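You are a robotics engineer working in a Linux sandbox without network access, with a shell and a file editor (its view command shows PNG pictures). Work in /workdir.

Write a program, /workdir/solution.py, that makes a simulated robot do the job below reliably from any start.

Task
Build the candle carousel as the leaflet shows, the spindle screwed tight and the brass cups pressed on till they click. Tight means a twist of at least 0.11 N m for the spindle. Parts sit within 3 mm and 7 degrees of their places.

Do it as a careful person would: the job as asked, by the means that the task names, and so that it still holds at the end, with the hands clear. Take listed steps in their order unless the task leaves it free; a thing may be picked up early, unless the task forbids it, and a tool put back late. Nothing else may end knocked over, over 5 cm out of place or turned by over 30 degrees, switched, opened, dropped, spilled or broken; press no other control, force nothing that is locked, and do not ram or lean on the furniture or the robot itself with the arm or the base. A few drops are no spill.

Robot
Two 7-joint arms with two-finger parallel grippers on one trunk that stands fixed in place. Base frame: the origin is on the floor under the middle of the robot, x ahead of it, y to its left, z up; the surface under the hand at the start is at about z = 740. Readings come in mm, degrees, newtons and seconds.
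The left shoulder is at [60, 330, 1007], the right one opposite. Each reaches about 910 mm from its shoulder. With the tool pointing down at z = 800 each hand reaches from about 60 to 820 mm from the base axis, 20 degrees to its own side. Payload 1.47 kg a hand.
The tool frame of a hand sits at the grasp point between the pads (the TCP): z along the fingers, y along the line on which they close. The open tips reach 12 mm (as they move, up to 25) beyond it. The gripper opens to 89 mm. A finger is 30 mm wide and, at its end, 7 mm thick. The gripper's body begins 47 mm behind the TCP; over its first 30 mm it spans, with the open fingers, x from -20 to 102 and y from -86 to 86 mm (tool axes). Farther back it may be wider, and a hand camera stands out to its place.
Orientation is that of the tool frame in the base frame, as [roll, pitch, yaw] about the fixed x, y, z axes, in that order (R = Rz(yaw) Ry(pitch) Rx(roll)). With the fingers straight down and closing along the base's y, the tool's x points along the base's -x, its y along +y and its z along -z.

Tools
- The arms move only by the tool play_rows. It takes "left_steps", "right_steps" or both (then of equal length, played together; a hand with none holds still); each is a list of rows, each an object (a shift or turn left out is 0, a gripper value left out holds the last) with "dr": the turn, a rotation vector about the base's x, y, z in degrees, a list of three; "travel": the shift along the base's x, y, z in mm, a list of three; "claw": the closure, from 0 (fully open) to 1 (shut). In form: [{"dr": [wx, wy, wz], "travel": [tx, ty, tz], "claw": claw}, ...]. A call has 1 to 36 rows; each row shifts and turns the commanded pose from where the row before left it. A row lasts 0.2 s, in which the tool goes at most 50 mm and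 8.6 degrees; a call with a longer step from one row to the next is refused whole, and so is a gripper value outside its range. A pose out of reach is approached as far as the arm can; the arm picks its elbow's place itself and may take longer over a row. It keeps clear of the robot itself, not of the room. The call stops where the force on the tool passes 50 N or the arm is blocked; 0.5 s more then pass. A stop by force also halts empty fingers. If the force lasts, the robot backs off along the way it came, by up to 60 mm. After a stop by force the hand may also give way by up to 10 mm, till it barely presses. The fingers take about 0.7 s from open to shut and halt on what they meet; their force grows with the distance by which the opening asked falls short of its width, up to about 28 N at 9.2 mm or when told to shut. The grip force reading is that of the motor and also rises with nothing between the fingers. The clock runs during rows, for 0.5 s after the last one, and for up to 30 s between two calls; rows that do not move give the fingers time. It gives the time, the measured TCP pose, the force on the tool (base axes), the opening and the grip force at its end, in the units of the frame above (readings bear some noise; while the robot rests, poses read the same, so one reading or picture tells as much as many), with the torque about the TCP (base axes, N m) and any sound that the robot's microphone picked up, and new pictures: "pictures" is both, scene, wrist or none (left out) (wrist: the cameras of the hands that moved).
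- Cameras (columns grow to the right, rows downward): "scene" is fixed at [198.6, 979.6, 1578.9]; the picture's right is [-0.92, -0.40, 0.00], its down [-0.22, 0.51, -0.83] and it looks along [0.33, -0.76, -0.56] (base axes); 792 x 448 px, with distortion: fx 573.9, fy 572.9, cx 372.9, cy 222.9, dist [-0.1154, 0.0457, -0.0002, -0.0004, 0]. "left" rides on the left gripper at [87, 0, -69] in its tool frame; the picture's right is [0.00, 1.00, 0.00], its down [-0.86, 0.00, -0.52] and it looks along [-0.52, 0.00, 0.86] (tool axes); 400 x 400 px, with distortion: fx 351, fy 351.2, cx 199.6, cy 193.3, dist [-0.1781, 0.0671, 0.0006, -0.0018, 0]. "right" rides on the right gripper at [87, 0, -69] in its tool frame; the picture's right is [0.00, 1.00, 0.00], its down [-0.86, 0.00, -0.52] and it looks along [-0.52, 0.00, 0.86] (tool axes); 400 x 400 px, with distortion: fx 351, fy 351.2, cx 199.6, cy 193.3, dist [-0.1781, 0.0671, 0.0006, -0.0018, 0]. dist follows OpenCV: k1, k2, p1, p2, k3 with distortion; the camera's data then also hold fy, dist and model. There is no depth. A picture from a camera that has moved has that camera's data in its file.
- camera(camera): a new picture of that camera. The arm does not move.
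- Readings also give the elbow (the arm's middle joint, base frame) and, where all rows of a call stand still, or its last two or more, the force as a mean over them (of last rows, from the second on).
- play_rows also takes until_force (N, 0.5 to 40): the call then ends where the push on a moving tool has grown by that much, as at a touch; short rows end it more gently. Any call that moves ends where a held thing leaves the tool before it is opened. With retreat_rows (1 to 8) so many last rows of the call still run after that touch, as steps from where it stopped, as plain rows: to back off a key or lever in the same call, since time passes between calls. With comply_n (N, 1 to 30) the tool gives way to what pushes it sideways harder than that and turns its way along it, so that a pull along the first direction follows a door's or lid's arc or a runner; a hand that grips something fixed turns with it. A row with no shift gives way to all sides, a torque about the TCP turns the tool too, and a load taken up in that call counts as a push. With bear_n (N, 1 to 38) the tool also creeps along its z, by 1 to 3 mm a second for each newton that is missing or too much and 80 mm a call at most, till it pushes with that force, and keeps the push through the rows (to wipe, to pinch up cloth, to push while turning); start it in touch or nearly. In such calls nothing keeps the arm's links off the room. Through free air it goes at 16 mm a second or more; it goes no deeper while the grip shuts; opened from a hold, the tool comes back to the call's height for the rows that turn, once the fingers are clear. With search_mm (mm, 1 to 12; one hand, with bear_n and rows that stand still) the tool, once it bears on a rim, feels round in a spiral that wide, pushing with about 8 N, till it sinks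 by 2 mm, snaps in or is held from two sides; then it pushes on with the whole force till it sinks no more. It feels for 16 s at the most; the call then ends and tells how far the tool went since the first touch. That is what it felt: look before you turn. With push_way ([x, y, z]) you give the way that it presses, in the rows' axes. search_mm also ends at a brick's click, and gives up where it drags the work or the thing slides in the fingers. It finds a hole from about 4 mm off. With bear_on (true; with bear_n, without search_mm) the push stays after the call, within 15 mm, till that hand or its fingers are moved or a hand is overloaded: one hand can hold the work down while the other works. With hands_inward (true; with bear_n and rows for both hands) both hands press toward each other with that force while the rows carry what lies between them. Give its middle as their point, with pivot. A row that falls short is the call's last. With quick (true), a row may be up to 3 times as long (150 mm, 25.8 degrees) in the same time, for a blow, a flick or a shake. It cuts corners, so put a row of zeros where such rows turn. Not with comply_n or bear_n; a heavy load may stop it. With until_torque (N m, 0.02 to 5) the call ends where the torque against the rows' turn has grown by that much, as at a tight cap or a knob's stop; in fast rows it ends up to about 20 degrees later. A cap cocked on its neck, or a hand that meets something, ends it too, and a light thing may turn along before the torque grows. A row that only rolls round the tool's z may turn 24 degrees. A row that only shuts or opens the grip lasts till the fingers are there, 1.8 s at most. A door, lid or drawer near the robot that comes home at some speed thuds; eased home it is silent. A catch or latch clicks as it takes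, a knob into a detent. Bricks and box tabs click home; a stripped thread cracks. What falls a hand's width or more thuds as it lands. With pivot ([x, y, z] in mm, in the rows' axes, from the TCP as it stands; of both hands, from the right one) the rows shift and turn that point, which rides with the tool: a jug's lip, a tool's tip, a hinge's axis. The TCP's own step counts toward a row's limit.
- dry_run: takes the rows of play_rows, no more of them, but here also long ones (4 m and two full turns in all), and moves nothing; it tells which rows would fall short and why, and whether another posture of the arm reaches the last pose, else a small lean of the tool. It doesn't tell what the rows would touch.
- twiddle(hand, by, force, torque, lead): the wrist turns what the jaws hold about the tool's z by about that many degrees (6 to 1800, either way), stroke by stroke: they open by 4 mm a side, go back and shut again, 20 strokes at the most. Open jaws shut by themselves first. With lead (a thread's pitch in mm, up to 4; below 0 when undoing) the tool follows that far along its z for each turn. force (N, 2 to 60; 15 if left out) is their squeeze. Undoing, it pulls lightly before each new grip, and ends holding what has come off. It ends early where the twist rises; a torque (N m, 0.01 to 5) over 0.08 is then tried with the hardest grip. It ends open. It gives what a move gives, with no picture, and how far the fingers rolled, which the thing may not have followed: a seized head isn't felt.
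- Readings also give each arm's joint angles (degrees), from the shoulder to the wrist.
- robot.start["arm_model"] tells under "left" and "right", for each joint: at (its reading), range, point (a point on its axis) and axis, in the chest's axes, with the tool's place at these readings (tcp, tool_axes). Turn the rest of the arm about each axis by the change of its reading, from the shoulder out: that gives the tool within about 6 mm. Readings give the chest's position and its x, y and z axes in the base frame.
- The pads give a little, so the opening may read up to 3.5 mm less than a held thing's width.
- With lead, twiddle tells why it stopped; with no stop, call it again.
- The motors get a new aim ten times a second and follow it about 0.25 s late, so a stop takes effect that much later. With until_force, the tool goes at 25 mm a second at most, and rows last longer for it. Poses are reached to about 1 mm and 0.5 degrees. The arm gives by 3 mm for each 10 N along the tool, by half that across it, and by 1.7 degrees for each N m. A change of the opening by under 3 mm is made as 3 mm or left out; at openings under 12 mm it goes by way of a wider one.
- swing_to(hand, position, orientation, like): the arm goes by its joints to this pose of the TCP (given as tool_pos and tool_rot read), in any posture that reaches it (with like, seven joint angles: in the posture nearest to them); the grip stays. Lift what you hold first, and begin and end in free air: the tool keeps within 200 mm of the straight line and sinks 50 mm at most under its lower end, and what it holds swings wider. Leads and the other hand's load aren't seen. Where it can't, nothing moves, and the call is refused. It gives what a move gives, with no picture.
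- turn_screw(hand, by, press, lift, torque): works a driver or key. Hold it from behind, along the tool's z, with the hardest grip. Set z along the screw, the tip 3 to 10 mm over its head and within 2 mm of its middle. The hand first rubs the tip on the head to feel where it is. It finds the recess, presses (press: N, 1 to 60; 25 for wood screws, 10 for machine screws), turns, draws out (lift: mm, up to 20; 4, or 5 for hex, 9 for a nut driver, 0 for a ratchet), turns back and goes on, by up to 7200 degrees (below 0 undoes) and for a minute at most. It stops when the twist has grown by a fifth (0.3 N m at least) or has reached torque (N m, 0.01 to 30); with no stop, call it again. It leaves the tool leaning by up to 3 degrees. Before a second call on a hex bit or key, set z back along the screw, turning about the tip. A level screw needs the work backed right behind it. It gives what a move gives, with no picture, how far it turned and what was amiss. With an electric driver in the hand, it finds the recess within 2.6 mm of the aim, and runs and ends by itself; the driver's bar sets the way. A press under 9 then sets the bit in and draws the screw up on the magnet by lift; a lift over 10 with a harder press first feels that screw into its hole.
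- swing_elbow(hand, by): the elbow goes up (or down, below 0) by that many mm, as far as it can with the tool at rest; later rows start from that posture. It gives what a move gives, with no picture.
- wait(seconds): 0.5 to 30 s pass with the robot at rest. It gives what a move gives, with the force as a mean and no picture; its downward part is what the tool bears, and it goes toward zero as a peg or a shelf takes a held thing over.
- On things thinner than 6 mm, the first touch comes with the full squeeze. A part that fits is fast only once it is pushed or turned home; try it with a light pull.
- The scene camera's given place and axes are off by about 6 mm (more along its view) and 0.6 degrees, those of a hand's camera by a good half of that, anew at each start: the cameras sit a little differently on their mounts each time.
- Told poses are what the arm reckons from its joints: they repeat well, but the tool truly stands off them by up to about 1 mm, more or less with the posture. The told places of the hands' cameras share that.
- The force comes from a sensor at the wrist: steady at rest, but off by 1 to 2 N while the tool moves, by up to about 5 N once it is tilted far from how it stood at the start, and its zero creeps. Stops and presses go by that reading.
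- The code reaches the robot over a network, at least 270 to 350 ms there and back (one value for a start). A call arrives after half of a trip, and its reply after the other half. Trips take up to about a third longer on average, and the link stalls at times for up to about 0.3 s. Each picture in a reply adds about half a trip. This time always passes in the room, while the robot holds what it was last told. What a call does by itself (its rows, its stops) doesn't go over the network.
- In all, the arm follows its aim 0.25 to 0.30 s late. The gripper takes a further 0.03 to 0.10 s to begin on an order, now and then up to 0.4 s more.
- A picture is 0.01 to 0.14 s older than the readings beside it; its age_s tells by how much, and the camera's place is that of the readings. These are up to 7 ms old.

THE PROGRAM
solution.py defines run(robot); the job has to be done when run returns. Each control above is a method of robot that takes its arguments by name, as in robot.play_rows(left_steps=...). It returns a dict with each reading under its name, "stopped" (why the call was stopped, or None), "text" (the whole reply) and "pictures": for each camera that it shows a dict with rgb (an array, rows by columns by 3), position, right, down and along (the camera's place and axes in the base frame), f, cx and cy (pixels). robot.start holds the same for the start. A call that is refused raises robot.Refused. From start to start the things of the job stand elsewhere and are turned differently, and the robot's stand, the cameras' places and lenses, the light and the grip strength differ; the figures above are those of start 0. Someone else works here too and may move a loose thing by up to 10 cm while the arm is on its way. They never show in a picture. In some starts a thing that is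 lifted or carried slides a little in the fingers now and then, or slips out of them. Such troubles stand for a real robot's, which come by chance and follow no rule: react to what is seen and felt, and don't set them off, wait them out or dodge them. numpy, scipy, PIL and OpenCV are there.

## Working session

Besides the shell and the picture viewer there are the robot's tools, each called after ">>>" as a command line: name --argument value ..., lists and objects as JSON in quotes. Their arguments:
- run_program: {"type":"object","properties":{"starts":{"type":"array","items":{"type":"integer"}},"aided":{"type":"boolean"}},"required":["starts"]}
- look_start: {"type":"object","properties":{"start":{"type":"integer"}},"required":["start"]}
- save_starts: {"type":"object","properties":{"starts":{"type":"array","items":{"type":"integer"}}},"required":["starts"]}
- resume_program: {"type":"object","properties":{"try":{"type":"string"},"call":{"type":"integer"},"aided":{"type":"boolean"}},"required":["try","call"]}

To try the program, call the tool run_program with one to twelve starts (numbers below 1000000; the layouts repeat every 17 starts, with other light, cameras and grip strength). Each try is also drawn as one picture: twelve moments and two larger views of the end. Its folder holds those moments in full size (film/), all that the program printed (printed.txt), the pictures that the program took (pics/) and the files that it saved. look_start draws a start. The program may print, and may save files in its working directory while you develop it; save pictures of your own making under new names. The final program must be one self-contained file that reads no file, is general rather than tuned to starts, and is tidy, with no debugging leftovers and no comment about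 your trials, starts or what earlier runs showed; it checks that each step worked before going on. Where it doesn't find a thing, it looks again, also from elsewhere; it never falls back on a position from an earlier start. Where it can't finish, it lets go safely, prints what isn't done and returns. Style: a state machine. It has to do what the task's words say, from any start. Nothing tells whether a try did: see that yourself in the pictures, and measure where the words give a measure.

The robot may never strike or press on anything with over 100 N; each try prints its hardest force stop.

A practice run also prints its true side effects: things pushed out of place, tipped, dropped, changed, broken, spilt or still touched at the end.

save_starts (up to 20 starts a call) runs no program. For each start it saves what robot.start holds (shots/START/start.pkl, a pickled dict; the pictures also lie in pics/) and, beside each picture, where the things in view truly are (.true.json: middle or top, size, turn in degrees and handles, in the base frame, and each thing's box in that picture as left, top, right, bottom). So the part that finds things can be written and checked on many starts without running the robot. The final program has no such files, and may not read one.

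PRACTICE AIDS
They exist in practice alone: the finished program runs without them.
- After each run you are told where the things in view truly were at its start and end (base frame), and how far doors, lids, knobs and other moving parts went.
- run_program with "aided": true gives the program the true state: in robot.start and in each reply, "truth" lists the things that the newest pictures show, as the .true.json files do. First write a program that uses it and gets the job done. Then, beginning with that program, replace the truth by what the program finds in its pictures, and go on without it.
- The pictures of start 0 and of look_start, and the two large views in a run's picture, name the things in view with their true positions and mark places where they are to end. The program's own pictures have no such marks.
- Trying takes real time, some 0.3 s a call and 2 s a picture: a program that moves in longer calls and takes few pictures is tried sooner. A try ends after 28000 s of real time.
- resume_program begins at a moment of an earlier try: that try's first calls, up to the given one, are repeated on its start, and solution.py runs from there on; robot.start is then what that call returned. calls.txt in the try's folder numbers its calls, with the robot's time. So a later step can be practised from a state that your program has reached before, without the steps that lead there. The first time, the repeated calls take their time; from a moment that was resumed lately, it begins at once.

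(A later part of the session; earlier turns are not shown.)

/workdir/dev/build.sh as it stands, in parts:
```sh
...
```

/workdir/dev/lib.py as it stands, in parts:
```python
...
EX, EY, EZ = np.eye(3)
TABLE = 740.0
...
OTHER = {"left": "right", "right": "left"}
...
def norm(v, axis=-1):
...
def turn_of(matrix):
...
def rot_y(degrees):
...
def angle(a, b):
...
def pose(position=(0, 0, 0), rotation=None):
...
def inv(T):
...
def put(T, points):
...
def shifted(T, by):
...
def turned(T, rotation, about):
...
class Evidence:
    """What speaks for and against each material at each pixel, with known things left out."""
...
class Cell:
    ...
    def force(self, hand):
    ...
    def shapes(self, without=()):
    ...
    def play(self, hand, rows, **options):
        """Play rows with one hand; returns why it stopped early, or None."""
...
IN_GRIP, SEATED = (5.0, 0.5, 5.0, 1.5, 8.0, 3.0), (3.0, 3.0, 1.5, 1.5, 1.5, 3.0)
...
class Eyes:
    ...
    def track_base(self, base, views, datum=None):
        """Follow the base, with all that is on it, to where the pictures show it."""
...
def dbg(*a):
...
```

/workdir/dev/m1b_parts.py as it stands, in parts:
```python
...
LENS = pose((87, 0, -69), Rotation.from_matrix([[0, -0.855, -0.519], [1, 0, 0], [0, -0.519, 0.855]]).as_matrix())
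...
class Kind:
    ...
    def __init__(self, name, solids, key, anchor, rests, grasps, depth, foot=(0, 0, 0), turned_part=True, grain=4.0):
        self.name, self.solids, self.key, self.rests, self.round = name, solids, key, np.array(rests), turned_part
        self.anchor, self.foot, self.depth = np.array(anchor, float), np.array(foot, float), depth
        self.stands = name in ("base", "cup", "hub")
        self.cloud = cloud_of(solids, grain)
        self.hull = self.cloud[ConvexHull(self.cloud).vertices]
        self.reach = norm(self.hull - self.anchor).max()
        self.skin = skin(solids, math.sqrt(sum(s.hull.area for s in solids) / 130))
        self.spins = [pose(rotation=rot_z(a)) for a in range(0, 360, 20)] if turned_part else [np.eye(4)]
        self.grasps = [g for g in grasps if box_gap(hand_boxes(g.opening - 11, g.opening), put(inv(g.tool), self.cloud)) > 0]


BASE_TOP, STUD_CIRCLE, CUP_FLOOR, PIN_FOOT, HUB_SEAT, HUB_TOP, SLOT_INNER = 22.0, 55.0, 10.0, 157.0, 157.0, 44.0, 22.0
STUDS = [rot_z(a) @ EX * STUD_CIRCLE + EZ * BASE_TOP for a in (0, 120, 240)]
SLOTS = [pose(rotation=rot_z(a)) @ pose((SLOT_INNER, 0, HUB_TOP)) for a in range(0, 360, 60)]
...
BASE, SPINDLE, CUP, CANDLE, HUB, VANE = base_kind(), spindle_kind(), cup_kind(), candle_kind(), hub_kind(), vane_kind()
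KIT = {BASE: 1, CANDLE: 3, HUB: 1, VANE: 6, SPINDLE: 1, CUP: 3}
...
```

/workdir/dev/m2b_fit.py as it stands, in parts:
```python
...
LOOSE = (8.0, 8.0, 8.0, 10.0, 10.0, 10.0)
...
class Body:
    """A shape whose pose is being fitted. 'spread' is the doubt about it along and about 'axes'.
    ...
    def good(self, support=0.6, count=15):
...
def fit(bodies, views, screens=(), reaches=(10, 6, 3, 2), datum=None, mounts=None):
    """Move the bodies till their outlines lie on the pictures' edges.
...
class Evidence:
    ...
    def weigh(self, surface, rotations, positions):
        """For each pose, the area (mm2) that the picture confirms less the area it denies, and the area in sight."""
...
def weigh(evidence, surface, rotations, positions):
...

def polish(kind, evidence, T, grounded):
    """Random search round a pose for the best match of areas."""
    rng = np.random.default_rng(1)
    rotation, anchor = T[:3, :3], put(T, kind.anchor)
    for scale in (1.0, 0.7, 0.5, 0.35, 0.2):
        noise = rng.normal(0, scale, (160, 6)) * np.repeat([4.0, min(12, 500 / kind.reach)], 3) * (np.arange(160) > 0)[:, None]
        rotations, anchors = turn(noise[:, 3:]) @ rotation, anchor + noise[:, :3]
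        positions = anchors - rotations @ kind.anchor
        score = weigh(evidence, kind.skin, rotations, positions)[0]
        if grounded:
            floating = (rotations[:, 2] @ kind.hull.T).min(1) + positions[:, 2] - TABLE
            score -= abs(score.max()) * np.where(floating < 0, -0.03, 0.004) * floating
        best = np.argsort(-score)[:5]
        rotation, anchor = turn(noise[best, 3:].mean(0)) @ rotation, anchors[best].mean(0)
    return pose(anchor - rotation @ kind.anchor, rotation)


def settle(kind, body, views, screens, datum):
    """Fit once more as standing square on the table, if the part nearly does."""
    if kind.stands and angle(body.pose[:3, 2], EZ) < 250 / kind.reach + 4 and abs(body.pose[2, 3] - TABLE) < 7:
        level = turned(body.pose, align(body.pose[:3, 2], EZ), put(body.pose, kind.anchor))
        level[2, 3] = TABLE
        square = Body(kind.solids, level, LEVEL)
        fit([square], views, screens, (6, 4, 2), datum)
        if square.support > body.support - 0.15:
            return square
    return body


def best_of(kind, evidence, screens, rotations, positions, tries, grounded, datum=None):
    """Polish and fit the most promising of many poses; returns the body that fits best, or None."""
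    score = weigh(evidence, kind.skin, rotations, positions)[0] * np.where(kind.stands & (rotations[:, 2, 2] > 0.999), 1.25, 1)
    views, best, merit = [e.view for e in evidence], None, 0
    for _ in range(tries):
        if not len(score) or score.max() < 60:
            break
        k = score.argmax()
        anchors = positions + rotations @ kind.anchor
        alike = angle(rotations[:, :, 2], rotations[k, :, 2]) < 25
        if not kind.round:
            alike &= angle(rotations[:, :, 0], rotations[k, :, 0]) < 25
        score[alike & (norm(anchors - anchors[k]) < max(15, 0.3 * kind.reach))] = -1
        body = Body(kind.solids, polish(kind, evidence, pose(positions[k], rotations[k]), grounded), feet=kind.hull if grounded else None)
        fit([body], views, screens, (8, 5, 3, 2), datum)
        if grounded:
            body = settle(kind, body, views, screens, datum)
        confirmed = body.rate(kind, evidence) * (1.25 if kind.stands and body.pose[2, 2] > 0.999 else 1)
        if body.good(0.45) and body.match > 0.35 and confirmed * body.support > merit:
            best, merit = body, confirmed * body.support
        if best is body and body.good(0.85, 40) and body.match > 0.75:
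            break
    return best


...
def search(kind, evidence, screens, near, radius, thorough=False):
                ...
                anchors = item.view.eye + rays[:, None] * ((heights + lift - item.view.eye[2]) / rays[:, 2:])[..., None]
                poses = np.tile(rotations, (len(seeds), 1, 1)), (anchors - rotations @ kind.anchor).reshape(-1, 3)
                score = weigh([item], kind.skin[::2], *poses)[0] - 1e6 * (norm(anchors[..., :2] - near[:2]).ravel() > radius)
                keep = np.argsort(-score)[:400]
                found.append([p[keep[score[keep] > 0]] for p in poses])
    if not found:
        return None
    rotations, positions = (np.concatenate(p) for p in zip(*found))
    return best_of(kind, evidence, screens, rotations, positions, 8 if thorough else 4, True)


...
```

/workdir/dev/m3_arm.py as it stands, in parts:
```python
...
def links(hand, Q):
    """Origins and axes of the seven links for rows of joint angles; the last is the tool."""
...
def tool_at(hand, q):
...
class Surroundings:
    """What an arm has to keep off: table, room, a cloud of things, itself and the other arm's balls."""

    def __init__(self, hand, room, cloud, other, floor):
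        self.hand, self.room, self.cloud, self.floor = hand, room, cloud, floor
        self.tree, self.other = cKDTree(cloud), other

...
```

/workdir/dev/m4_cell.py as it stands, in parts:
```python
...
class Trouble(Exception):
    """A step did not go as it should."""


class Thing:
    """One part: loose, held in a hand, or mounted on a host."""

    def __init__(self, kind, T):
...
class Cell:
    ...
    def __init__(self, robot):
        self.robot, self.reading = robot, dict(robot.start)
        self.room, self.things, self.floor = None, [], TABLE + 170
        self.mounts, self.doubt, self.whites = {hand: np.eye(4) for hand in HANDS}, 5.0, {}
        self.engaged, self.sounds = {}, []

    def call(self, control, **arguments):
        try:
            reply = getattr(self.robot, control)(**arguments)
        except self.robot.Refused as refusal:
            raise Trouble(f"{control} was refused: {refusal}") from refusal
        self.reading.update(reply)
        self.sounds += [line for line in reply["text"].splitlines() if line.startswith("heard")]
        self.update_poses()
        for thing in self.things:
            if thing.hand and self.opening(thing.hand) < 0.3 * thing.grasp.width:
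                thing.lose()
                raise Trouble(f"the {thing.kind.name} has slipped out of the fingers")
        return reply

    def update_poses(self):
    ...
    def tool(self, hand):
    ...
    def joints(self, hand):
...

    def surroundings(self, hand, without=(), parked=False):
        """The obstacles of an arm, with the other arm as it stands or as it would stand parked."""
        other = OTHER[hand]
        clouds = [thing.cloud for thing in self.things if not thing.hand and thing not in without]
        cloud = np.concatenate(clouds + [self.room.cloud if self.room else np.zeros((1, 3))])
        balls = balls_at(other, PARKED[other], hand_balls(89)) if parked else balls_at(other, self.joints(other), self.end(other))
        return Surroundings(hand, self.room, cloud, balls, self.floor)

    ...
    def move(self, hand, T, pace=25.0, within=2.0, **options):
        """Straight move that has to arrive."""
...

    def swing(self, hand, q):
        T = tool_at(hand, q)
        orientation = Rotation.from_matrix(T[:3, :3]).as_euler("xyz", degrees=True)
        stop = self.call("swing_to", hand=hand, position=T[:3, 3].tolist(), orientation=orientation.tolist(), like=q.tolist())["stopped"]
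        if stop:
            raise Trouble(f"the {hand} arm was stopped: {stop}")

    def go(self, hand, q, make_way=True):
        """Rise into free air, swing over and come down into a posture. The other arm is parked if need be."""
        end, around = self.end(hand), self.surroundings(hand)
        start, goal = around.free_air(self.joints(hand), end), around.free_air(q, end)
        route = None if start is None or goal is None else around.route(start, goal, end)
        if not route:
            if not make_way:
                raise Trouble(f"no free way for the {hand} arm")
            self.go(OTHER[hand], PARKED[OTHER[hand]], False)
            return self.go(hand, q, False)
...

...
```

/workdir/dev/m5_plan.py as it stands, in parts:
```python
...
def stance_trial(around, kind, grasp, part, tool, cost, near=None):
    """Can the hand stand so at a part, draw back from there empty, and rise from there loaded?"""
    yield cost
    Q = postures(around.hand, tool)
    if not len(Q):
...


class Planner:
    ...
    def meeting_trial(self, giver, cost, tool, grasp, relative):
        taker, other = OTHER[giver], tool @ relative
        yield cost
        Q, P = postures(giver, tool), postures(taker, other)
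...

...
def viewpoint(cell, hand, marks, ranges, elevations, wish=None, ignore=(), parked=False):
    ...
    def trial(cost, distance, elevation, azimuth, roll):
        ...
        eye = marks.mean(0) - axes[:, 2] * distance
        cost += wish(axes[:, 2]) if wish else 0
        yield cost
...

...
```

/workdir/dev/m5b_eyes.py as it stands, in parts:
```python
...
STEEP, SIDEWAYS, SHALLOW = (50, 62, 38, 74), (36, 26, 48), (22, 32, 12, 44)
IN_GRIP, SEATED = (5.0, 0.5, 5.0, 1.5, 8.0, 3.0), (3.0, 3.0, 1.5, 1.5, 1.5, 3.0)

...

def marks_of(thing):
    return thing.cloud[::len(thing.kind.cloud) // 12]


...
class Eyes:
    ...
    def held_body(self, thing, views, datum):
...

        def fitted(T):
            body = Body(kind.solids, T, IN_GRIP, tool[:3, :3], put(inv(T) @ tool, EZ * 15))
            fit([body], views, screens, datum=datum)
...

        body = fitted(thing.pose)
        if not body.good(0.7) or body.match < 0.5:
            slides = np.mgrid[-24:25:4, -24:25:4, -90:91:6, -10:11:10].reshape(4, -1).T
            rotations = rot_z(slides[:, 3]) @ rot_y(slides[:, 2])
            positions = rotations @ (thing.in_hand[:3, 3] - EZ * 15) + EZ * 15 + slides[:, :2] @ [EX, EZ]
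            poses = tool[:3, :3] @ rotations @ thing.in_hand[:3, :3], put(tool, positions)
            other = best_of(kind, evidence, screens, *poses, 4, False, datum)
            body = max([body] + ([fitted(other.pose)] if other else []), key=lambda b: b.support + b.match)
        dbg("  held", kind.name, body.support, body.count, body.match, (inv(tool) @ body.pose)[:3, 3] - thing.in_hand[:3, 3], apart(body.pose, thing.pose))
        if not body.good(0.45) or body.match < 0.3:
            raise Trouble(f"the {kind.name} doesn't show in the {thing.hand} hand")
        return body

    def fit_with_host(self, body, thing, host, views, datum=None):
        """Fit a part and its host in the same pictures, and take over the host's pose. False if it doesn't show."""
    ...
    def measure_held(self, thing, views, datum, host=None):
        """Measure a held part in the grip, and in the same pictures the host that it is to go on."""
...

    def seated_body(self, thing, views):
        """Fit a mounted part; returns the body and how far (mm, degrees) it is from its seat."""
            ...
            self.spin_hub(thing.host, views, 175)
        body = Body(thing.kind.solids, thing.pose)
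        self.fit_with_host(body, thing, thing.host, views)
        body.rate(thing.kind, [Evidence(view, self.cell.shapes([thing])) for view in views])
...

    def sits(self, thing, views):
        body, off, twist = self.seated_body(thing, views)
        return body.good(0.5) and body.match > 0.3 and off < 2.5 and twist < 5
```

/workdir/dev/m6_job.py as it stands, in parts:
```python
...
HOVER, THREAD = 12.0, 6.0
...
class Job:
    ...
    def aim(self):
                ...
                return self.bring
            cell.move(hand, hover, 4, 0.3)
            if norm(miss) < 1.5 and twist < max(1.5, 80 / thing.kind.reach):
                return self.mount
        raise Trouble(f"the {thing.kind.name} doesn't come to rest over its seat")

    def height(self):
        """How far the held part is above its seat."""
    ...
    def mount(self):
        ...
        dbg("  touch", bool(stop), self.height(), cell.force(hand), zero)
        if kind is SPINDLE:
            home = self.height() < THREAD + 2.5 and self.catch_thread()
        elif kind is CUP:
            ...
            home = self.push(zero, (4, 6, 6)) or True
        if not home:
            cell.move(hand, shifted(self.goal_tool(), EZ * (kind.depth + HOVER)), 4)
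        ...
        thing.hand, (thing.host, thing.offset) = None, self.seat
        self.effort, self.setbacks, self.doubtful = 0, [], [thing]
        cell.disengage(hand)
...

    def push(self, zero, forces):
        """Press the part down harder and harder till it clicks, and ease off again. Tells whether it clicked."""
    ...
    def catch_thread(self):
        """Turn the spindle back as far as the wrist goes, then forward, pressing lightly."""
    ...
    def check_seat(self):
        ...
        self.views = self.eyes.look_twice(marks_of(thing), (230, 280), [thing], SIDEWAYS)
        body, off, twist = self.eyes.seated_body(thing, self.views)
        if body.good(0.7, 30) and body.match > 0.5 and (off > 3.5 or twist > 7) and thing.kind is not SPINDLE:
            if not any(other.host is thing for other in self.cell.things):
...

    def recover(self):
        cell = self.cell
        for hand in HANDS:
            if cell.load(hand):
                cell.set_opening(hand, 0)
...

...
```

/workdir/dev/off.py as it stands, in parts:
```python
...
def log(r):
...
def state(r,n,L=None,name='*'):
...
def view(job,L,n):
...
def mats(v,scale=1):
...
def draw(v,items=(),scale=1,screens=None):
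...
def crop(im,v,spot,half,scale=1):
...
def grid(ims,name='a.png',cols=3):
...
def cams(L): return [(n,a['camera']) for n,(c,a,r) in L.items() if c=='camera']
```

```bash
cd /workdir; cut -c1-700 runs/013_start0/dbg.txt
```

```text
== recover call 453 t 955 real 508 cpu 3 candle
ok [49.0 -9.00 13.0 144.0 70.0 -10.0 50.0] [48.3 -9.30 13.4 144.9 65.7 -10.0 54.2] 132.6 [391.3 -52.9 985.1]
ok [49.0 -9.00 13.0 144.0 80.0 -20.0 50.0] [47.3 -9.40 14.6 144.5 79.0 -19.5 51.3] 87.6 [416.5 -9.67 994.3]
ok [52.0 -5.00 13.0 144.0 90.0 -28.0 40.0] [46.9 -5.20 17.9 144.0 90.3 -27.5 39.8] 57.2 [408.4 18.8 960.9]
ok [52.0 -5.00 13.0 144.0 100.0 -35.0 30.0] [46.8 -5.00 18.0 143.7 100.9 -34.6 29.1] 34.9 [406.7 64.7 956.0]
ok [54.0 -3.00 13.0 144.0 115.0 -42.0 25.0] [48.0 -3.20 19.0 144.1 115.3 -41.6 24.9] 24.7 [372.2 111.3 924.9]
ok [54.0 -3.00 13.0 144.0 129.0 -50.0 16.0] [48.2 -3.20 18.9 144.2 129.2 -49.7 16.1] 10.9 [332.7 163.8 914.5]
   refused swing_to was refused: it found no way there; nothing moved [44.3 -12.7 10.3 144.0 27.7 16.9 81.2] [48.2 -3.20 18.9 144.2 129.2 -49.7 16.1] (347.1 -66.7 965.1)
NO [44.3 -12.7 10.3 144.0 27.7 16.9 81.2] 142.7 [347.1 -66.7 965.1] every row is in reach
   swing dq 6.60 [45.4 -5.40 19.4 144.3 89.7 -27.3 40.5] [52.0 -5.00 13.0 144.0 90.0 -28.0 40.0]
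ok [52.0 -5.00 13.0 144.0 90.0 -28.0 40.0] [45.4 -5.40 19.4 144.3 89.7 -27.3 40.5] 57.2 [408.4 18.8 960.9]
   refused swing_to was refused: it found no way there; nothing moved [44.3 -12.7 10.3 144.0 27.7 16.9 81.2] [45.4 -5.40 19.4 144.3 89.7 -27.3 40.5] (347.1 -66.7 965.1)
NO [44.3 -12.7 10.3 144.0 27.7 16.9 81.2] 142.7 [347.1 -66.7 965.1] every row is in reach
   swing dq 6.50 [45.5 -5.10 19.3 144.3 59.2 -28.0 41.1] [52.0 -5.00 13.0 144.0 60.0 -28.0 40.0]
ok [52.0 -5.00 13.0 144.0 60.0 -28.0 40.0] [45.5 -5.10 19.3 144.3 59.2 -28.0 41.1] 120.4 [414.4 -54.7 1020.3]
   refused swing_to was refused: it found no way there; nothing moved [44.3 -12.7 10.3 144.0 27.7 16.9 81.2] [45.5 -5.10 19.3 144.3 59.2 -28.0 41.1] (347.1 -66.7 965.1)
NO [44.3 -12.7 10.3 144.0 27.7 16.9 81.2] 142.7 [347.1 -66.7 965.1] every row is in reach
   swing dq 8.20 [43.8 -5.40 20.7 120.4 89.8 -27.1 40.5] [52.0 -5.00 13.0 120.0 90.0 -28.0 40.0]
ok [52.0 -5.00 13.0 120.0 90.0 -28.0 40.0] [43.8 -5.40 20.7 120.4 89.8 -27.1 40.5] 120.4 [449.9 -78.8 1154.3]
   refused swing_to was refused: it found no way there; nothing moved [44.3 -12.7 10.3 144.0 27.7 16.9 81.2] [43.8 -5.40 20.7 120.4 89.8 -27.1 40.5] (347.1 -66.7 965.1)
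NO [44.3 -12.7 10.3 144.0 27.7 16.9 81.2] 142.7 [347.1 -66.7 965.1] every row is in reach
   swing dq 9.70 [42.3 -5.30 22.6 144.0 90.7 -27.3 99.7] [52.0 -5.00 13.0 144.0 90.0 -28.0 100.0]
ok [52.0 -5.00 13.0 144.0 90.0 -28.0 100.0] [42.3 -5.30 22.6 144.0 90.7 -27.3 99.7] 82.1 [408.4 18.8 960.9]
   refused swing_to was refused: it found no way there; nothing moved [44.3 -12.7 10.3 144.0 27.7 16.9 81.2] [42.3 -5.30 22.6 144.0 90.7 -27.3 99.7] (347.1 -66.7 965.1)
NO [44.3 -12.7 10.3 144.0 27.7 16.9 81.2] 142.7 [347.1 -66.7 965.1] every row is in reach
   refused swing_to was refused: it found no way there; nothing moved [52.0 -5.00 13.0 144.0 90.0 -28.0 -100.0] [42.3 -5.30 22.6 144.0 90.7 -27.3 99.7] (408.4 18.8 960.9)
NO [52.0 -5.00 13.0 144.0 90.0 -28.0 -100.0] 122.7 [408.4 18.8 960.9] every row is in reach
```

```bash
cd /workdir/dev; python3 - <<'P'
def sub(f,*pairs):
    s=open(f).read()
    for a,b in zip(pairs[::2],pairs[1::2]):
        assert s.count(a)==1,(f,a,s.count(a))
        s=s.replace(a,b)
    open(f,'w').write(s)
open('ed.py','w').write('''def sub(f,*pairs):
    s=open(f).read()
    for a,b in zip(pairs[::2],pairs[1::2]):
        assert s.count(a)==1,(f,a,s.count(a))
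        s=s.replace(a,b)
    open(f,'w').write(s)
def between(f,a,b,new):
    s=open(f).read(); i=s.index(a); j=s.index(b,i) if b else len(s)
    open(f,'w').write(s[:i]+new+s[j:])
''')
from ed import *
sub('m4_cell.py','''    """A step did not go as it should."""
''','''    """A step did not go as it should."""


class Refusal(Trouble):
    """The robot would not take a call, and nothing moved."""
''','raise Trouble(f"{control} was refused','raise Refusal(f"{control} was refused',
'self.engaged, self.sounds = {}, []','self.engaged, self.sounds, self.unrest, self.rng = {}, [], 0, np.random.default_rng(5)',
'return Surroundings(hand, self.room, cloud, balls, self.floor)','return Surroundings(hand, self.room, cloud, balls, self.floor, self.whim)',
'''    def surroundings(self''','''    def whim(self):
        """A random cost that grows with each trouble, so that a plan that failed isn't chosen again and again."""
        return self.rng.uniform(0, 6 * self.unrest)

    def surroundings(self''')
between('m4_cell.py','    def swing(self','    def go(self','''    def swing(self, hand, q, splits=3):
        """Go by the joints into a posture; a swing that is refused is made in halves."""
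        T = tool_at(hand, q)
        orientation = Rotation.from_matrix(T[:3, :3]).as_euler("xyz", degrees=True).tolist()
        try:
            stop = self.call("swing_to", hand=hand, position=T[:3, 3].tolist(), orientation=orientation, like=q.tolist())["stopped"]
        except Refusal:
            if not splits:
                return self.move(hand, T)
            self.swing(hand, (self.joints(hand) + q) / 2, splits - 1)
            return self.swing(hand, q, splits - 1)
        if stop or norm(links(hand, q)[0] - links(hand, self.joints(hand))[0]).max() > 60:
            raise Trouble(f"the {hand} arm didn't get into its posture: {stop}")
        return None

''')
sub('m3_arm.py','''other, floor):
        self.hand, self.room, self.cloud, self.floor = hand, room, cloud, floor''','''other, floor, whim):
        self.hand, self.room, self.cloud, self.floor, self.whim = hand, room, cloud, floor, whim''')
sub('m5_plan.py','''rise from there loaded?"""
    yield cost''','''rise from there loaded?"""
    cost += around.whim()
    yield cost''','cost += wish(axes[:, 2]) if wish else 0','cost += around.whim() + (wish(axes[:, 2]) if wish else 0)',
'''        taker, other = OTHER[giver], tool @ relative
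''','''        taker, other, cost = OTHER[giver], tool @ relative, cost + self.cell.whim()
''')
sub('m1b_parts.py','22.0, 55.0, 10.0, 157.0','22.0, 55.0, 9.5, 157.0',
'''put(inv(g.tool), self.cloud)) > 0]
''','''put(inv(g.tool), self.cloud)) > 0]
        for grasp in self.grasps:
            end_on = angle(put(grasp.tool, LENS[:3, 3]) - self.foot, EZ)
            grasp.cost += 0.4 * max(0, 24 - end_on) * grasp.fitting
''')
sub('m2b_fit.py','''tries, grounded, datum=None):
    """Polish and fit the most promising of many poses; returns the body that fits best, or None."""''','''tries):
    """Polish and fit the most promising of many resting poses; returns the body that fits best, or None."""''',
'''pose(positions[k], rotations[k]), grounded), feet=kind.hull if grounded else None)
        fit([body], views, screens, (8, 5, 3, 2), datum)
        if grounded:
            body = settle(kind, body, views, screens, datum)
''','''pose(positions[k], rotations[k])), feet=kind.hull)
        fit([body], views, screens, (8, 5, 3, 2))
        body = settle(kind, body, views, screens)
''','8 if thorough else 4, True)','8 if thorough else 4)','def polish(kind, evidence, T, grounded):','def polish(kind, evidence, T):',
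'''        if grounded:
            floating = (rotations[:, 2] @ kind.hull.T).min(1) + positions[:, 2] - TABLE
            score -= abs''','''        floating = (rotations[:, 2] @ kind.hull.T).min(1) + positions[:, 2] - TABLE
        score -= abs''','def settle(kind, body, views, screens, datum):','def settle(kind, body, views, screens, datum=None):')
between('m5b_eyes.py','''        body = fitted(thing.pose)
''','''        dbg("  held"''','''        body = fitted(thing.pose)
        if not body.good(0.7) or body.match < 0.5:
            slides = np.mgrid[-24:25:3, -24:25:3, -90:91:5].reshape(3, -1).T
            rotations = rot_y(slides[:, 2])
            positions = put(tool, rotations @ (thing.in_hand[:3, 3] - EZ * 15) + EZ * 15 + slides[:, :2] @ [EX, EZ])
            rotations = tool[:3, :3] @ rotations @ thing.in_hand[:3, :3]
            score = weigh(evidence, kind.skin, rotations, positions)[0] - norm(slides * [2, 2, 1])
            for _ in range(4):
                k = score.argmax()
                score[norm((slides - slides[k]) * [2, 2, 1]) < 16] = -np.inf
                other = fitted(pose(positions[k], rotations[k]))
                if other.support + other.match > body.support + body.match + 0.12 and other.count > 0.8 * body.count:
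                    body = other
''')
sub('m5b_eyes.py','def seated_body(self, thing, views):','def seated_body(self, thing, views, spread):','body = Body(thing.kind.solids, thing.pose)\n','body = Body(thing.kind.solids, thing.pose, spread)\n',
'body, off, twist = self.seated_body(thing, views)','body, off, twist = self.seated_body(thing, views, SNUG)',
'IN_GRIP, SEATED = (5.0, 0.5, 5.0, 1.5, 8.0, 3.0), (3.0, 3.0, 1.5, 1.5, 1.5, 3.0)','IN_GRIP, SEATED, SNUG = (5.0, 0.5, 5.0, 1.5, 8.0, 3.0), (3.0, 3.0, 1.5, 1.5, 1.5, 3.0), (0.7, 0.7, 0.7, 1.0, 1.0, 1.0)')
sub('m6_job.py','''        body, off, twist = self.eyes.seated_body(thing, self.views)
''','''        if self.eyes.sits(thing, self.views):
            return self.choose
        body, off, twist = self.eyes.seated_body(thing, self.views, LOOSE)
''','self.effort, self.setbacks, self.doubtful = 0, [], [thing]','self.effort, cell.unrest, self.setbacks, self.doubtful = 0, 0, [], [thing]',
'''    def recover(self):
        cell = self.cell
''','''    def recover(self):
        cell = self.cell
        cell.unrest += 1
''','''            cell.move(hand, hover, 4, 0.3)
''','''            cell.move(hand, hover, 4, 0.3)
            dbg("  moved", (cell.tool(hand) - hover)[:3, 3])
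''')
P
./build.sh /workdir/runs/012_start0/state_0446_aim.pkl
cat > t7.py <<'P'
from off import *
L=log(12)
job,st=state(12,446,L)
cell=job.cell
ns=[n for n,c in cams(L) if 446<n<=450]
vs=[view(job,L,n) for n in ns][::-1]
for n in sorted(L):
    if n<=450: cell.reading.update(L[n][2])
cell.update_poses()
for k in range(2):
    t=time.time(); print(job.eyes.measure_held(job.thing,vs,vs[0],job.seat[0]), job.thing.pose[:3,3], job.seat[0].pose[:3,3],time.time()-t)
print([ (t['name'],t['centre']) for t in vs[1].truth if 'candle' in t['name']])
for k in KIT: print(k.name,[round(g.cost,1) for g in k.grasps if g.fitting])
P
python3 t7.py
```

```text
2272 lines
  held candle 0.66 29 0.32 [0.00 -2.66 1.40] (3.01 4.37)
  host cup 0.73 27 [0.15 -1.59 -0.85] (1.81 0.60) ([0.00 -0.00 -0.00] [0.88 -0.37 -2.11])
True [309.79009828 188.44498324 800.6278372 ] [313.34243887 189.33110128 762.23373357] 2.448059558868408
  held candle 0.67 32 0.39 [-0.96 2.33 1.68] (3.03 3.34)
  host cup 0.69 24 [0.05 -1.23 -0.93] (1.54 1.60) ([-0.00 0.00 -0.00] [0.93 -0.27 -2.04])
True [311.66586613 187.51397171 801.15376171] [313.30700471 189.40900416 762.12064389] 1.7214734554290771
[('beeswax candle', [311.0, 188.0, 831.0]), ('beeswax candle', [373.0, 263.0, 804.0]), ('beeswax candle', [405.0, 174.0, 804.0]), ('candle cup', [311.0, 190.0, 774.0]), ('candle cup', [405.0, 173.0, 774.0]), ('candle cup', [373.0, 263.0, 774.0])]
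base [0.0, 0.0, 3.0, 3.0, np.float64(10.4), 6.0, np.float64(17.8), 9.0]
candle [0.0, 0.0, 1.0, 1.0, np.float64(3.8), 2.0, np.float64(7.7), 3.0, np.float64(13.4), 4.5, 6.0, np.float64(15.5), 6.0, np.float64(11.2), 6.0, np.float64(7.1)]
hub [0.0, 0.0, np.float64(4.0), 3.0, np.float64(11.0), 6.0, np.float64(17.9), 9.0, np.float64(18.4), 12.0]
vane [0.0, 0.0, np.float64(1.8), 1.5, np.float64(7.8), 3.0]
spindle [np.float64(1.0), np.float64(1.0)]
cup [0.0, 0.0, 1.5, 1.5, np.float64(3.6), 3.0, np.float64(8.4), 4.5, np.float64(13.2), 6.0, np.float64(16.3), 7.5, np.float64(13.7), 9.8]
```

```bash
cd /workdir/dev; python3 - <<'P'
from ed import *
sub('m1b_parts.py','grasp.cost += 0.4 * max(0, 24 - end_on) * grasp.fitting','grasp.cost += 0.8 * max(0.0, 26 - float(end_on)) * grasp.fitting')
sub('m5b_eyes.py','''def marks_of(thing):''','''def between_pads(in_hand, nominal):
    """The nearest pose in the grip that differs from the nominal one only by a slide and a turn along the pads."""
    T = turned(nominal, rot_y(turn_of(in_hand[:3, :3] @ nominal[:3, :3].T)[1]), PADS)
    return shifted(T, (put(in_hand @ inv(T), PADS) - PADS) * [1, 0, 1])


def marks_of(thing):''','''(0.7, 0.7, 0.7, 1.0, 1.0, 1.0)
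''','''(0.7, 0.7, 0.7, 1.0, 1.0, 1.0)
PADS = EZ * 15
''','put(inv(T) @ tool, EZ * 15))','put(inv(T) @ tool, PADS))','''        body = fitted(thing.pose)
''','''        in_hand = between_pads(thing.in_hand, thing.grasp.in_hand)
        body = fitted(tool @ in_hand)
''','rotations @ (thing.in_hand[:3, 3] - EZ * 15) + EZ * 15 +','rotations @ (in_hand[:3, 3] - PADS) + PADS +','rotations @ thing.in_hand[:3, :3]','rotations @ in_hand[:3, :3]',
'(5.0, 0.5, 5.0, 1.5, 8.0, 3.0)','(5.0, 0.3, 5.0, 0.4, 6.0, 0.8)')
between('m6_job.py','''        if kind is SPINDLE:
            home''','''        if not home:''','''        clearance = {SPINDLE: THREAD + 2.5, CUP: 3.6}.get(kind, 2.5)
        if self.height() > max(clearance, kind.depth - 6):
            cell.play(hand, [{}] * 2, bear_n=6, search_mm=4, push_way=[0, 0, -1])
            dbg("  search", self.height(), cell.force(hand), cell.reading["text"][:400])
        if kind is SPINDLE:
            home = self.height() < clearance and self.catch_thread()
        elif kind is CUP:
            home = self.push(zero, (10, 16, 22, 28, 34, 39, 43, 46, 48, 48) if self.height() < clearance else ())
        else:
            self.push(zero, (5, 8) if self.height() > 0.5 else ())
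            home = self.height() < max(clearance, kind.depth - 6)
''')
P
./build.sh /workdir/runs/012_start0/state_0446_aim.pkl; python3 t7.py
```

```text
2285 lines
  held candle 0.68 32 0.37 [-0.83 1.05 -1.31] (1.87 0.30)
  host cup 0.71 27 [0.13 -1.51 -0.97] (1.80 0.65) ([0.00 0.00 -0.00] [0.73 -0.59 -1.89])
True [312.05588639 187.78222447 800.98485533] [313.32255559 189.41543361 762.11314839] 2.068406343460083
  held candle 0.65 32 0.38 [-1.31 -0.12 2.59] (2.90 1.21)
  host cup 0.71 25 [-0.05 -0.81 -1.08] (1.35 1.81) ([0.00 -0.00 -0.00] [0.97 -0.35 -2.19])
True [311.99751153 187.46575956 801.4140155 ] [313.32388295 189.44164379 761.98005161] 1.7535521984100342
[('beeswax candle', [311.0, 188.0, 831.0]), ('beeswax candle', [373.0, 263.0, 804.0]), ('beeswax candle', [405.0, 174.0, 804.0]), ('candle cup', [311.0, 190.0, 774.0]), ('candle cup', [405.0, 173.0, 774.0]), ('candle cup', [373.0, 263.0, 774.0])]
base [0.0, 0.0, 4.3, 3.0, 16.4, 6.0, 28.2, 9.0]
candle [0.0, 0.0, 1.0, 1.0, 7.2, 2.0, 13.9, 3.0, 23.9, 4.5, 6.0, 26.7, 6.0, 18.0, 6.0, 9.7]
hub [0.0, 0.0, 6.7, 3.0, 17.7, 6.0, 28.5, 9.0, 26.3, 12.0]
vane [0.0, 0.0, 3.6, 1.5, 14.2, 3.0]
spindle [3.7, 3.7]
cup [0.0, 0.0, 1.5, 1.5, 5.8, 3.0, 13.9, 4.5, 21.9, 6.0, 26.8, 7.5, 19.3, 9.8]
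```

>>> resume_program --try "012_start0" --call 446 --aided true

```text
start 0: the program ran to its end; ended at 1581 s after 376 calls; force stops 0; side effects: none; picture: runs/014_start0/film.png
truly, at the start (base frame, mm): carousel base middle [587.0, 17.0, 756.0], turned -89.0 degrees; beeswax candle middle [610.0, 295.0, 777.0], turned -90.0 degrees; beeswax candle middle [610.0, 245.0, 777.0], turned -90.0 degrees; beeswax candle middle [610.0, 195.0, 777.0], turned -90.0 degrees; rotor hub middle [476.0, -269.0, 772.0], turned -162.0 degrees; rotor vane middle [412.0, 49.0, 750.0], turned 97.0 degrees; rotor vane middle [418.0, -67.0, 750.0], turned 106.0 degrees; rotor vane middle [591.0, -140.0, 750.0], turned -179.0 degrees; rotor vane middle [576.0, -381.0, 750.0], turned 108.0 degrees; rotor vane middle [783.0, -262.0, 763.0], turned -164.0 degrees; rotor vane middle [698.0, -320.0, 767.0], turned -180.0 degrees; candle cup middle [498.0, -165.0, 752.0], turned -30.0 degrees; candle cup middle [659.0, 269.0, 752.0], turned -128.0 degrees; candle cup middle [729.0, 274.0, 752.0], turned 19.0 degrees; spindle middle [704.0, 254.0, 754.0], turned 98.0 degrees; wick pin middle [691.0, 441.0, 823.0], turned -90.0 degrees
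truly, at the end (base frame, mm): carousel base middle [363.0, 209.0, 756.0], turned -10.0 degrees; beeswax candle middle [560.0, 49.0, 773.0], turned 122.0 degrees; beeswax candle middle [373.0, 263.0, 804.0], turned 117.0 degrees; beeswax candle middle [405.0, 174.0, 804.0], turned 29.0 degrees; rotor vane middle [412.0, 49.0, 750.0], turned 97.0 degrees; rotor vane middle [418.0, -67.0, 750.0], turned 106.0 degrees; rotor vane middle [591.0, -140.0, 750.0], turned -179.0 degrees; rotor vane middle [783.0, -262.0, 763.0], turned -164.0 degrees; rotor vane middle [698.0, -320.0, 767.0], turned -180.0 degrees; candle cup middle [311.0, 190.0, 774.0], turned -112.0 degrees; candle cup middle [405.0, 173.0, 774.0], turned -153.0 degrees; candle cup middle [373.0, 263.0, 774.0], turned -73.0 degrees; spindle middle [363.0, 209.0, 857.0], turned 83.0 degrees; spacer middle [500.0, 505.0, 750.0], turned -90.0 degrees; spacer middle [500.0, 575.0, 750.0], turned -90.0 degrees; wick pin middle [691.0, 441.0, 823.0], turned -90.0 degrees
aim: the candle doesn't show in the left hand
aim: the cup doesn't show below the candle
aim: the candle doesn't show in the left hand
aim: the candle doesn't show in the left hand
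aim: the candle doesn't show in the left hand
aim: no free way for the right arm
aim: the candle doesn't show in the left hand
aim: the right hand falls short of its aim
inspect: the right hand falls short of its aim
aim: the candle doesn't come to rest over its seat
aim: the candle doesn't show in the left hand
aim: no free way for the right arm
aim: the candle doesn't show in the left hand
aim: the candle doesn't show in the left hand
Not done: 1 candle(s) not mounted, 1 hub(s) not mounted, 6 vane(s) not mounted
```

```bash
cd /workdir; cut -c1-200 runs/014_start0/dbg.txt | grep -v -e "search hub" -e "^  File" -e "^    " -e "^$" -e seated -e Traceback| head -90
```

```text
== aim call 446 t 941 real 530 cpu 3 candle
  held candle 0.68 32 0.37 [-0.53 0.97 -0.53] (1.23 0.27)
  host cup 0.74 28 [0.12 -1.43 -1.06] (1.78 1.34) ([0.00 -0.00 -0.00] [0.73 -0.29 -1.92])
  aim [0.86 2.00 -9.40] 2.26
  moved [0.04 -0.14 0.05]
  held candle 0.69 24 0.33 [-8.55 -0.09 14.5] (16.9 2.36)
  host cup 0.86 25 [-0.22 -0.68 -1.10] (1.31 2.34) ([0.00 -0.00 0.00] [1.24 -0.27 -3.03])
  aim [-0.94 -0.16 8.77] 1.86
  moved [-0.29 0.56 0.29]
  held candle 0.69 31 0.27 [3.36 -0.05 -4.18] (5.36 0.42)
<run_path>.Trouble: the candle doesn't show in the left hand
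== recover call 462 t 963 real 553 cpu 8 candle
== inspect call 463 t 966 real 555 cpu 8 candle
   swing dq 6.03 [-4.40 -2.90 25.3 114.6 -7.30 81.2 99.0] [1.63 -2.77 19.6 114.5 -7.77 81.4 99.5]
  host cup 0.70 35 [-0.58 -0.40 -0.11] (0.71 13.1) ([-0.83 0.39 -0.33] [1.07 -0.51 -0.18])
  host cup 0.67 32 [0.28 0.07 0.38] (0.48 4.84) ([-0.47 0.83 -0.82] [1.51 -0.28 -0.76])
  host base 0.80 176 [0.36 0.19 -0.05] (0.41 1.34) ([-1.09 1.21 -0.97] [0.95 -1.29 -0.40])
  host base 0.81 180 [0.31 -0.83 -0.16] (0.90 1.18) ([-1.33 2.47 -0.19] [0.68 -0.79 0.31])
  host base 0.81 178 [0.84 0.87 -0.43] (1.28 0.31) ([-2.17 1.55 0.30] [-0.04 -1.97 0.98])
  host base 0.80 178 [-2.06 0.43 -0.15] (2.11 0.82) ([-0.13 1.09 0.29] [1.83 -1.68 0.20])
== choose call 474 t 988 real 578 cpu 13 candle
== bring call 474 t 988 real 578 cpu 13 candle
bring 13.3 [66.4 -6.73 -20.3 148.0 -28.7 62.4 148.0] [0.06 0.50 -0.86]
== aim call 476 t 995 real 583 cpu 13 candle
  held candle 0.64 32 0.31 [2.84 -0.64 -4.64] (5.48 0.56)
  host cup 0.69 29 [-1.01 1.62 -1.28] (2.30 6.25) ([0.00 0.00 -0.00] [-0.34 -1.76 -2.03])
  aim [1.14 0.92 -15.4] 2.12
  moved [-0.38 0.58 -0.47]
  held candle 0.60 24 0.32 [-4.34 -0.35 4.71] (6.41 1.49)
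  host cup 0.81 25 [-0.95 1.28 -1.08] (1.93 1.57) ([0.00 0.00 -0.00] [0.11 -1.59 -2.81])
  aim [0.07 -1.50 5.48] 2.40
  moved [-0.08 0.56 0.91]
  held candle 0.72 33 0.34 [0.66 0.22 -2.25] (2.36 1.21)
  host cup 0.28 13 [3.77 -1.32 -0.77] (4.07 6.11) ([0.00 0.00 -0.00] [-1.07 -1.74 -0.91])
<run_path>.Trouble: the cup doesn't show below the candle
== recover call 492 t 1015 real 606 cpu 18 candle
== inspect call 493 t 1018 real 608 cpu 18 candle
   swing dq 6.81 [59.7 8.30 4.10 98.0 -5.00 64.4 -37.3] [65.9 8.35 -2.71 97.9 -3.71 64.4 -38.0]
  host cup 0.68 39 [-0.03 0.55 0.38] (0.67 16.1) ([-0.78 -0.23 -0.29] [0.25 -0.21 0.10])
  host cup 0.71 30 [-0.04 -0.35 0.07] (0.36 3.97) ([-0.08 0.03 0.01] [0.57 -0.16 0.16])
  host base 0.76 168 [0.08 -0.17 -0.08] (0.20 0.94) ([-0.41 0.19 -1.01] [0.26 0.12 -0.77])
  host base 0.75 168 [-0.11 0.07 -0.15] (0.20 2.38) ([0.27 -0.30 0.23] [-0.20 -0.21 0.27])
  host base 0.75 168 [-0.64 -1.52 -0.14] (1.66 0.72) ([1.09 1.11 0.69] [0.20 1.14 0.84])
  host base 0.74 165 [2.27 -0.06 -0.78] (2.40 0.14) ([-0.94 0.87 2.09] [-1.79 1.36 1.22])
== choose call 503 t 1039 real 629 cpu 22 candle
== bring call 503 t 1039 real 629 cpu 22 candle
bring 15.7 [21.7 -10.2 25.1 152.6 -25.6 55.9 140.0] [0.12 0.48 -0.87]
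== aim call 507 t 1051 real 639 cpu 23 candle
  held candle 0.61 22 0.40 [2.15 0.39 -2.09] (3.02 0.32)
  host cup 0.91 32 [-0.38 0.47 -0.06] (0.60 5.47) ([0.00 -0.00 -0.00] [-0.20 1.99 0.09])
  aim [2.46 -2.59 -8.82] 1.81
  moved [-0.69 -0.28 -0.27]
  held candle 0.66 23 0.29 [-1.01 -0.27 4.33] (4.45 2.06)
<run_path>.Trouble: the candle doesn't show in the left hand
== recover call 517 t 1064 real 653 cpu 26 candle
== inspect call 518 t 1068 real 655 cpu 26 candle
  host cup 0.74 40 [-0.06 -0.03 0.44] (0.45 15.0) ([-0.05 0.21 -0.30] [-0.43 -0.17 -0.76])
  host cup 0.59 29 [-0.51 -0.42 -0.16] (0.68 3.21) ([0.49 0.52 -0.78] [0.16 0.08 0.07])
  host base 0.84 197 [0.42 0.39 -0.29] (0.64 1.04) ([0.06 0.12 -1.23] [-0.11 0.01 -1.12])
  host base 0.82 196 [0.30 -0.66 -0.12] (0.74 2.28) ([0.34 1.52 0.29] [-0.57 -0.31 0.44])
  host base 0.80 193 [1.09 1.59 -0.15] (1.93 0.94) ([-0.75 0.06 0.62] [-1.63 -1.77 0.32])
  host base 0.82 195 [-1.68 -0.15 -0.05] (1.69 1.28) ([0.93 0.12 0.54] [0.05 -1.43 0.20])
== choose call 527 t 1084 real 670 cpu 29 candle
== bring call 527 t 1084 real 670 cpu 29 candle
bring 14.5 [70.9 -5.34 -23.8 148.4 -30.6 61.6 150.0] [0.08 0.52 -0.85]
== aim call 530 t 1094 real 676 cpu 29 candle
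  held candle 0.68 32 0.28 [-0.34 -0.52 0.86] (1.06 1.50)
<run_path>.Trouble: the candle doesn't show in the left hand
== recover call 534 t 1099 real 682 cpu 31 candle
== inspect call 535 t 1102 real 684 cpu 31 candle
  host cup 0.68 47 [-0.51 0.26 0.40] (0.69 3.27) ([-0.64 0.91 -0.58] [-0.51 -0.58 -0.30])
  host cup 0.65 24 [0.44 -0.20 0.46] (0.67 9.33) ([0.61 -0.26 -0.72] [0.76 0.14 -0.89])
  host base 0.70 166 [-0.00 -0.06 -0.44] (0.44 2.46) ([-0.29 0.02 -1.37] [-0.40 0.29 -1.92])
  host base 0.72 173 [0.77 -1.70 -0.09] (1.87 1.81) ([-0.91 1.12 0.03] [0.02 1.94 -0.20])
  host base 0.73 176 [0.45 1.24 -0.38] (1.37 0.52) ([-1.36 -0.00 0.38] [-0.46 0.70 0.20])
  host base 0.70 167 [-1.38 0.36 -0.29] (1.46 0.85) ([-0.11 0.16 -0.29] [0.51 0.35 -0.05])
== choose call 544 t 1119 real 698 cpu 34 candle
== bring call 544 t 1119 real 698 cpu 34 candle
bring 12.5 [8.49 -5.50 38.7 148.1 -24.3 60.0 146.0] [0.07 0.53 -0.85]
== aim call 548 t 1130 real 706 cpu 35 candle
  held candle 0.64 29 0.30 [1.03 -0.36 2.90] (3.09 2.10)
  host cup 0.66 27 [0.41 -1.42 -0.83] (1.70 5.07) ([0.00 -0.00 -0.00] [0.64 -0.31 -1.61])
  aim [2.34 0.82 -7.55] 1.37
  moved [-0.21 0.70 -0.48]
  held candle 0.60 24 0.29 [-2.75 -0.19 2.27] (3.57 0.32)
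<run_path>.Trouble: the candle doesn't show in the left hand
== recover call 557 t 1141 real 718 cpu 38 candle
== inspect call 558 t 1144 real 719 cpu 38 candle
  host cup 0.71 46 [-1.59 -1.30 0.36] (2.09 3.24) ([0.58 1.13 -0.57] [0.16 0.71 0.27])
  host cup 0.73 32 [0.74 0.25 0.51] (0.94 10.6) ([1.69 1.04 -0.76] [0.64 -0.16 0.05])
```

```bash
cd /workdir/dev; cat > t7.py <<'P'
from off import *
L=log(14)
job,st=state(14,446,L)
cell=job.cell
print(cams(L)[:8])
ns=[n for n,c in cams(L) if 450<n<=462][:2]
vs=[view(job,L,n) for n in ns]
for n in sorted(L):
    if n<=ns[-1]: cell.reading.update(L[n][2])
cell.update_poses()
t=job.thing
b=Body(t.kind.solids,t.pose,IN_GRIP,cell.tool('left')[:3,:3],put(inv(t.in_hand),PADS))
job.eyes.track_base(job.base,vs,vs[0]); print([v.drift for v in vs])
fit([b],vs,cell.shapes([t]),datum=vs[0]); print(b.support,b.count,[v.drift for v in vs])
for v in vs: print(weigh([Evidence(v,cell.shapes([t]))],t.kind.skin,b.pose[None,:3,:3],b.pose[None,:3,3]))
ims=[]
for v in vs:
    im=draw(v,[(t.kind.solids,b.pose)]+[(x.kind.solids,x.pose) for x in cell.things if x.host],4)
    ims+= [crop(draw(v,[],4),v,t.spot-EZ*20,60,4),crop(im,v,t.spot-EZ*20,60,4),crop(mats(v,4),v,t.spot-EZ*20,60,4)]
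grid(ims,'a.png',3)
P
python3 t7.py
```

```text
[(449, 'right'), (450, 'left'), (455, 'left'), (456, 'right'), (461, 'left'), (462, 'right'), (470, 'left'), (474, 'left')]
[array([ 2.31002421e-06, -2.80762182e-07,  3.99044698e-06]), array([-2.31121126,  0.28001362, -0.95693306])]
0.631578947368421 24 [array([ 8.43161048e-06, -2.51521191e-06, -1.31991604e-07]), array([0.33031605, 0.91592432, 0.03414613])]
[[ 91.21948915]
 [398.72710829]]
[[170.68902835]
 [370.79345512]]
```

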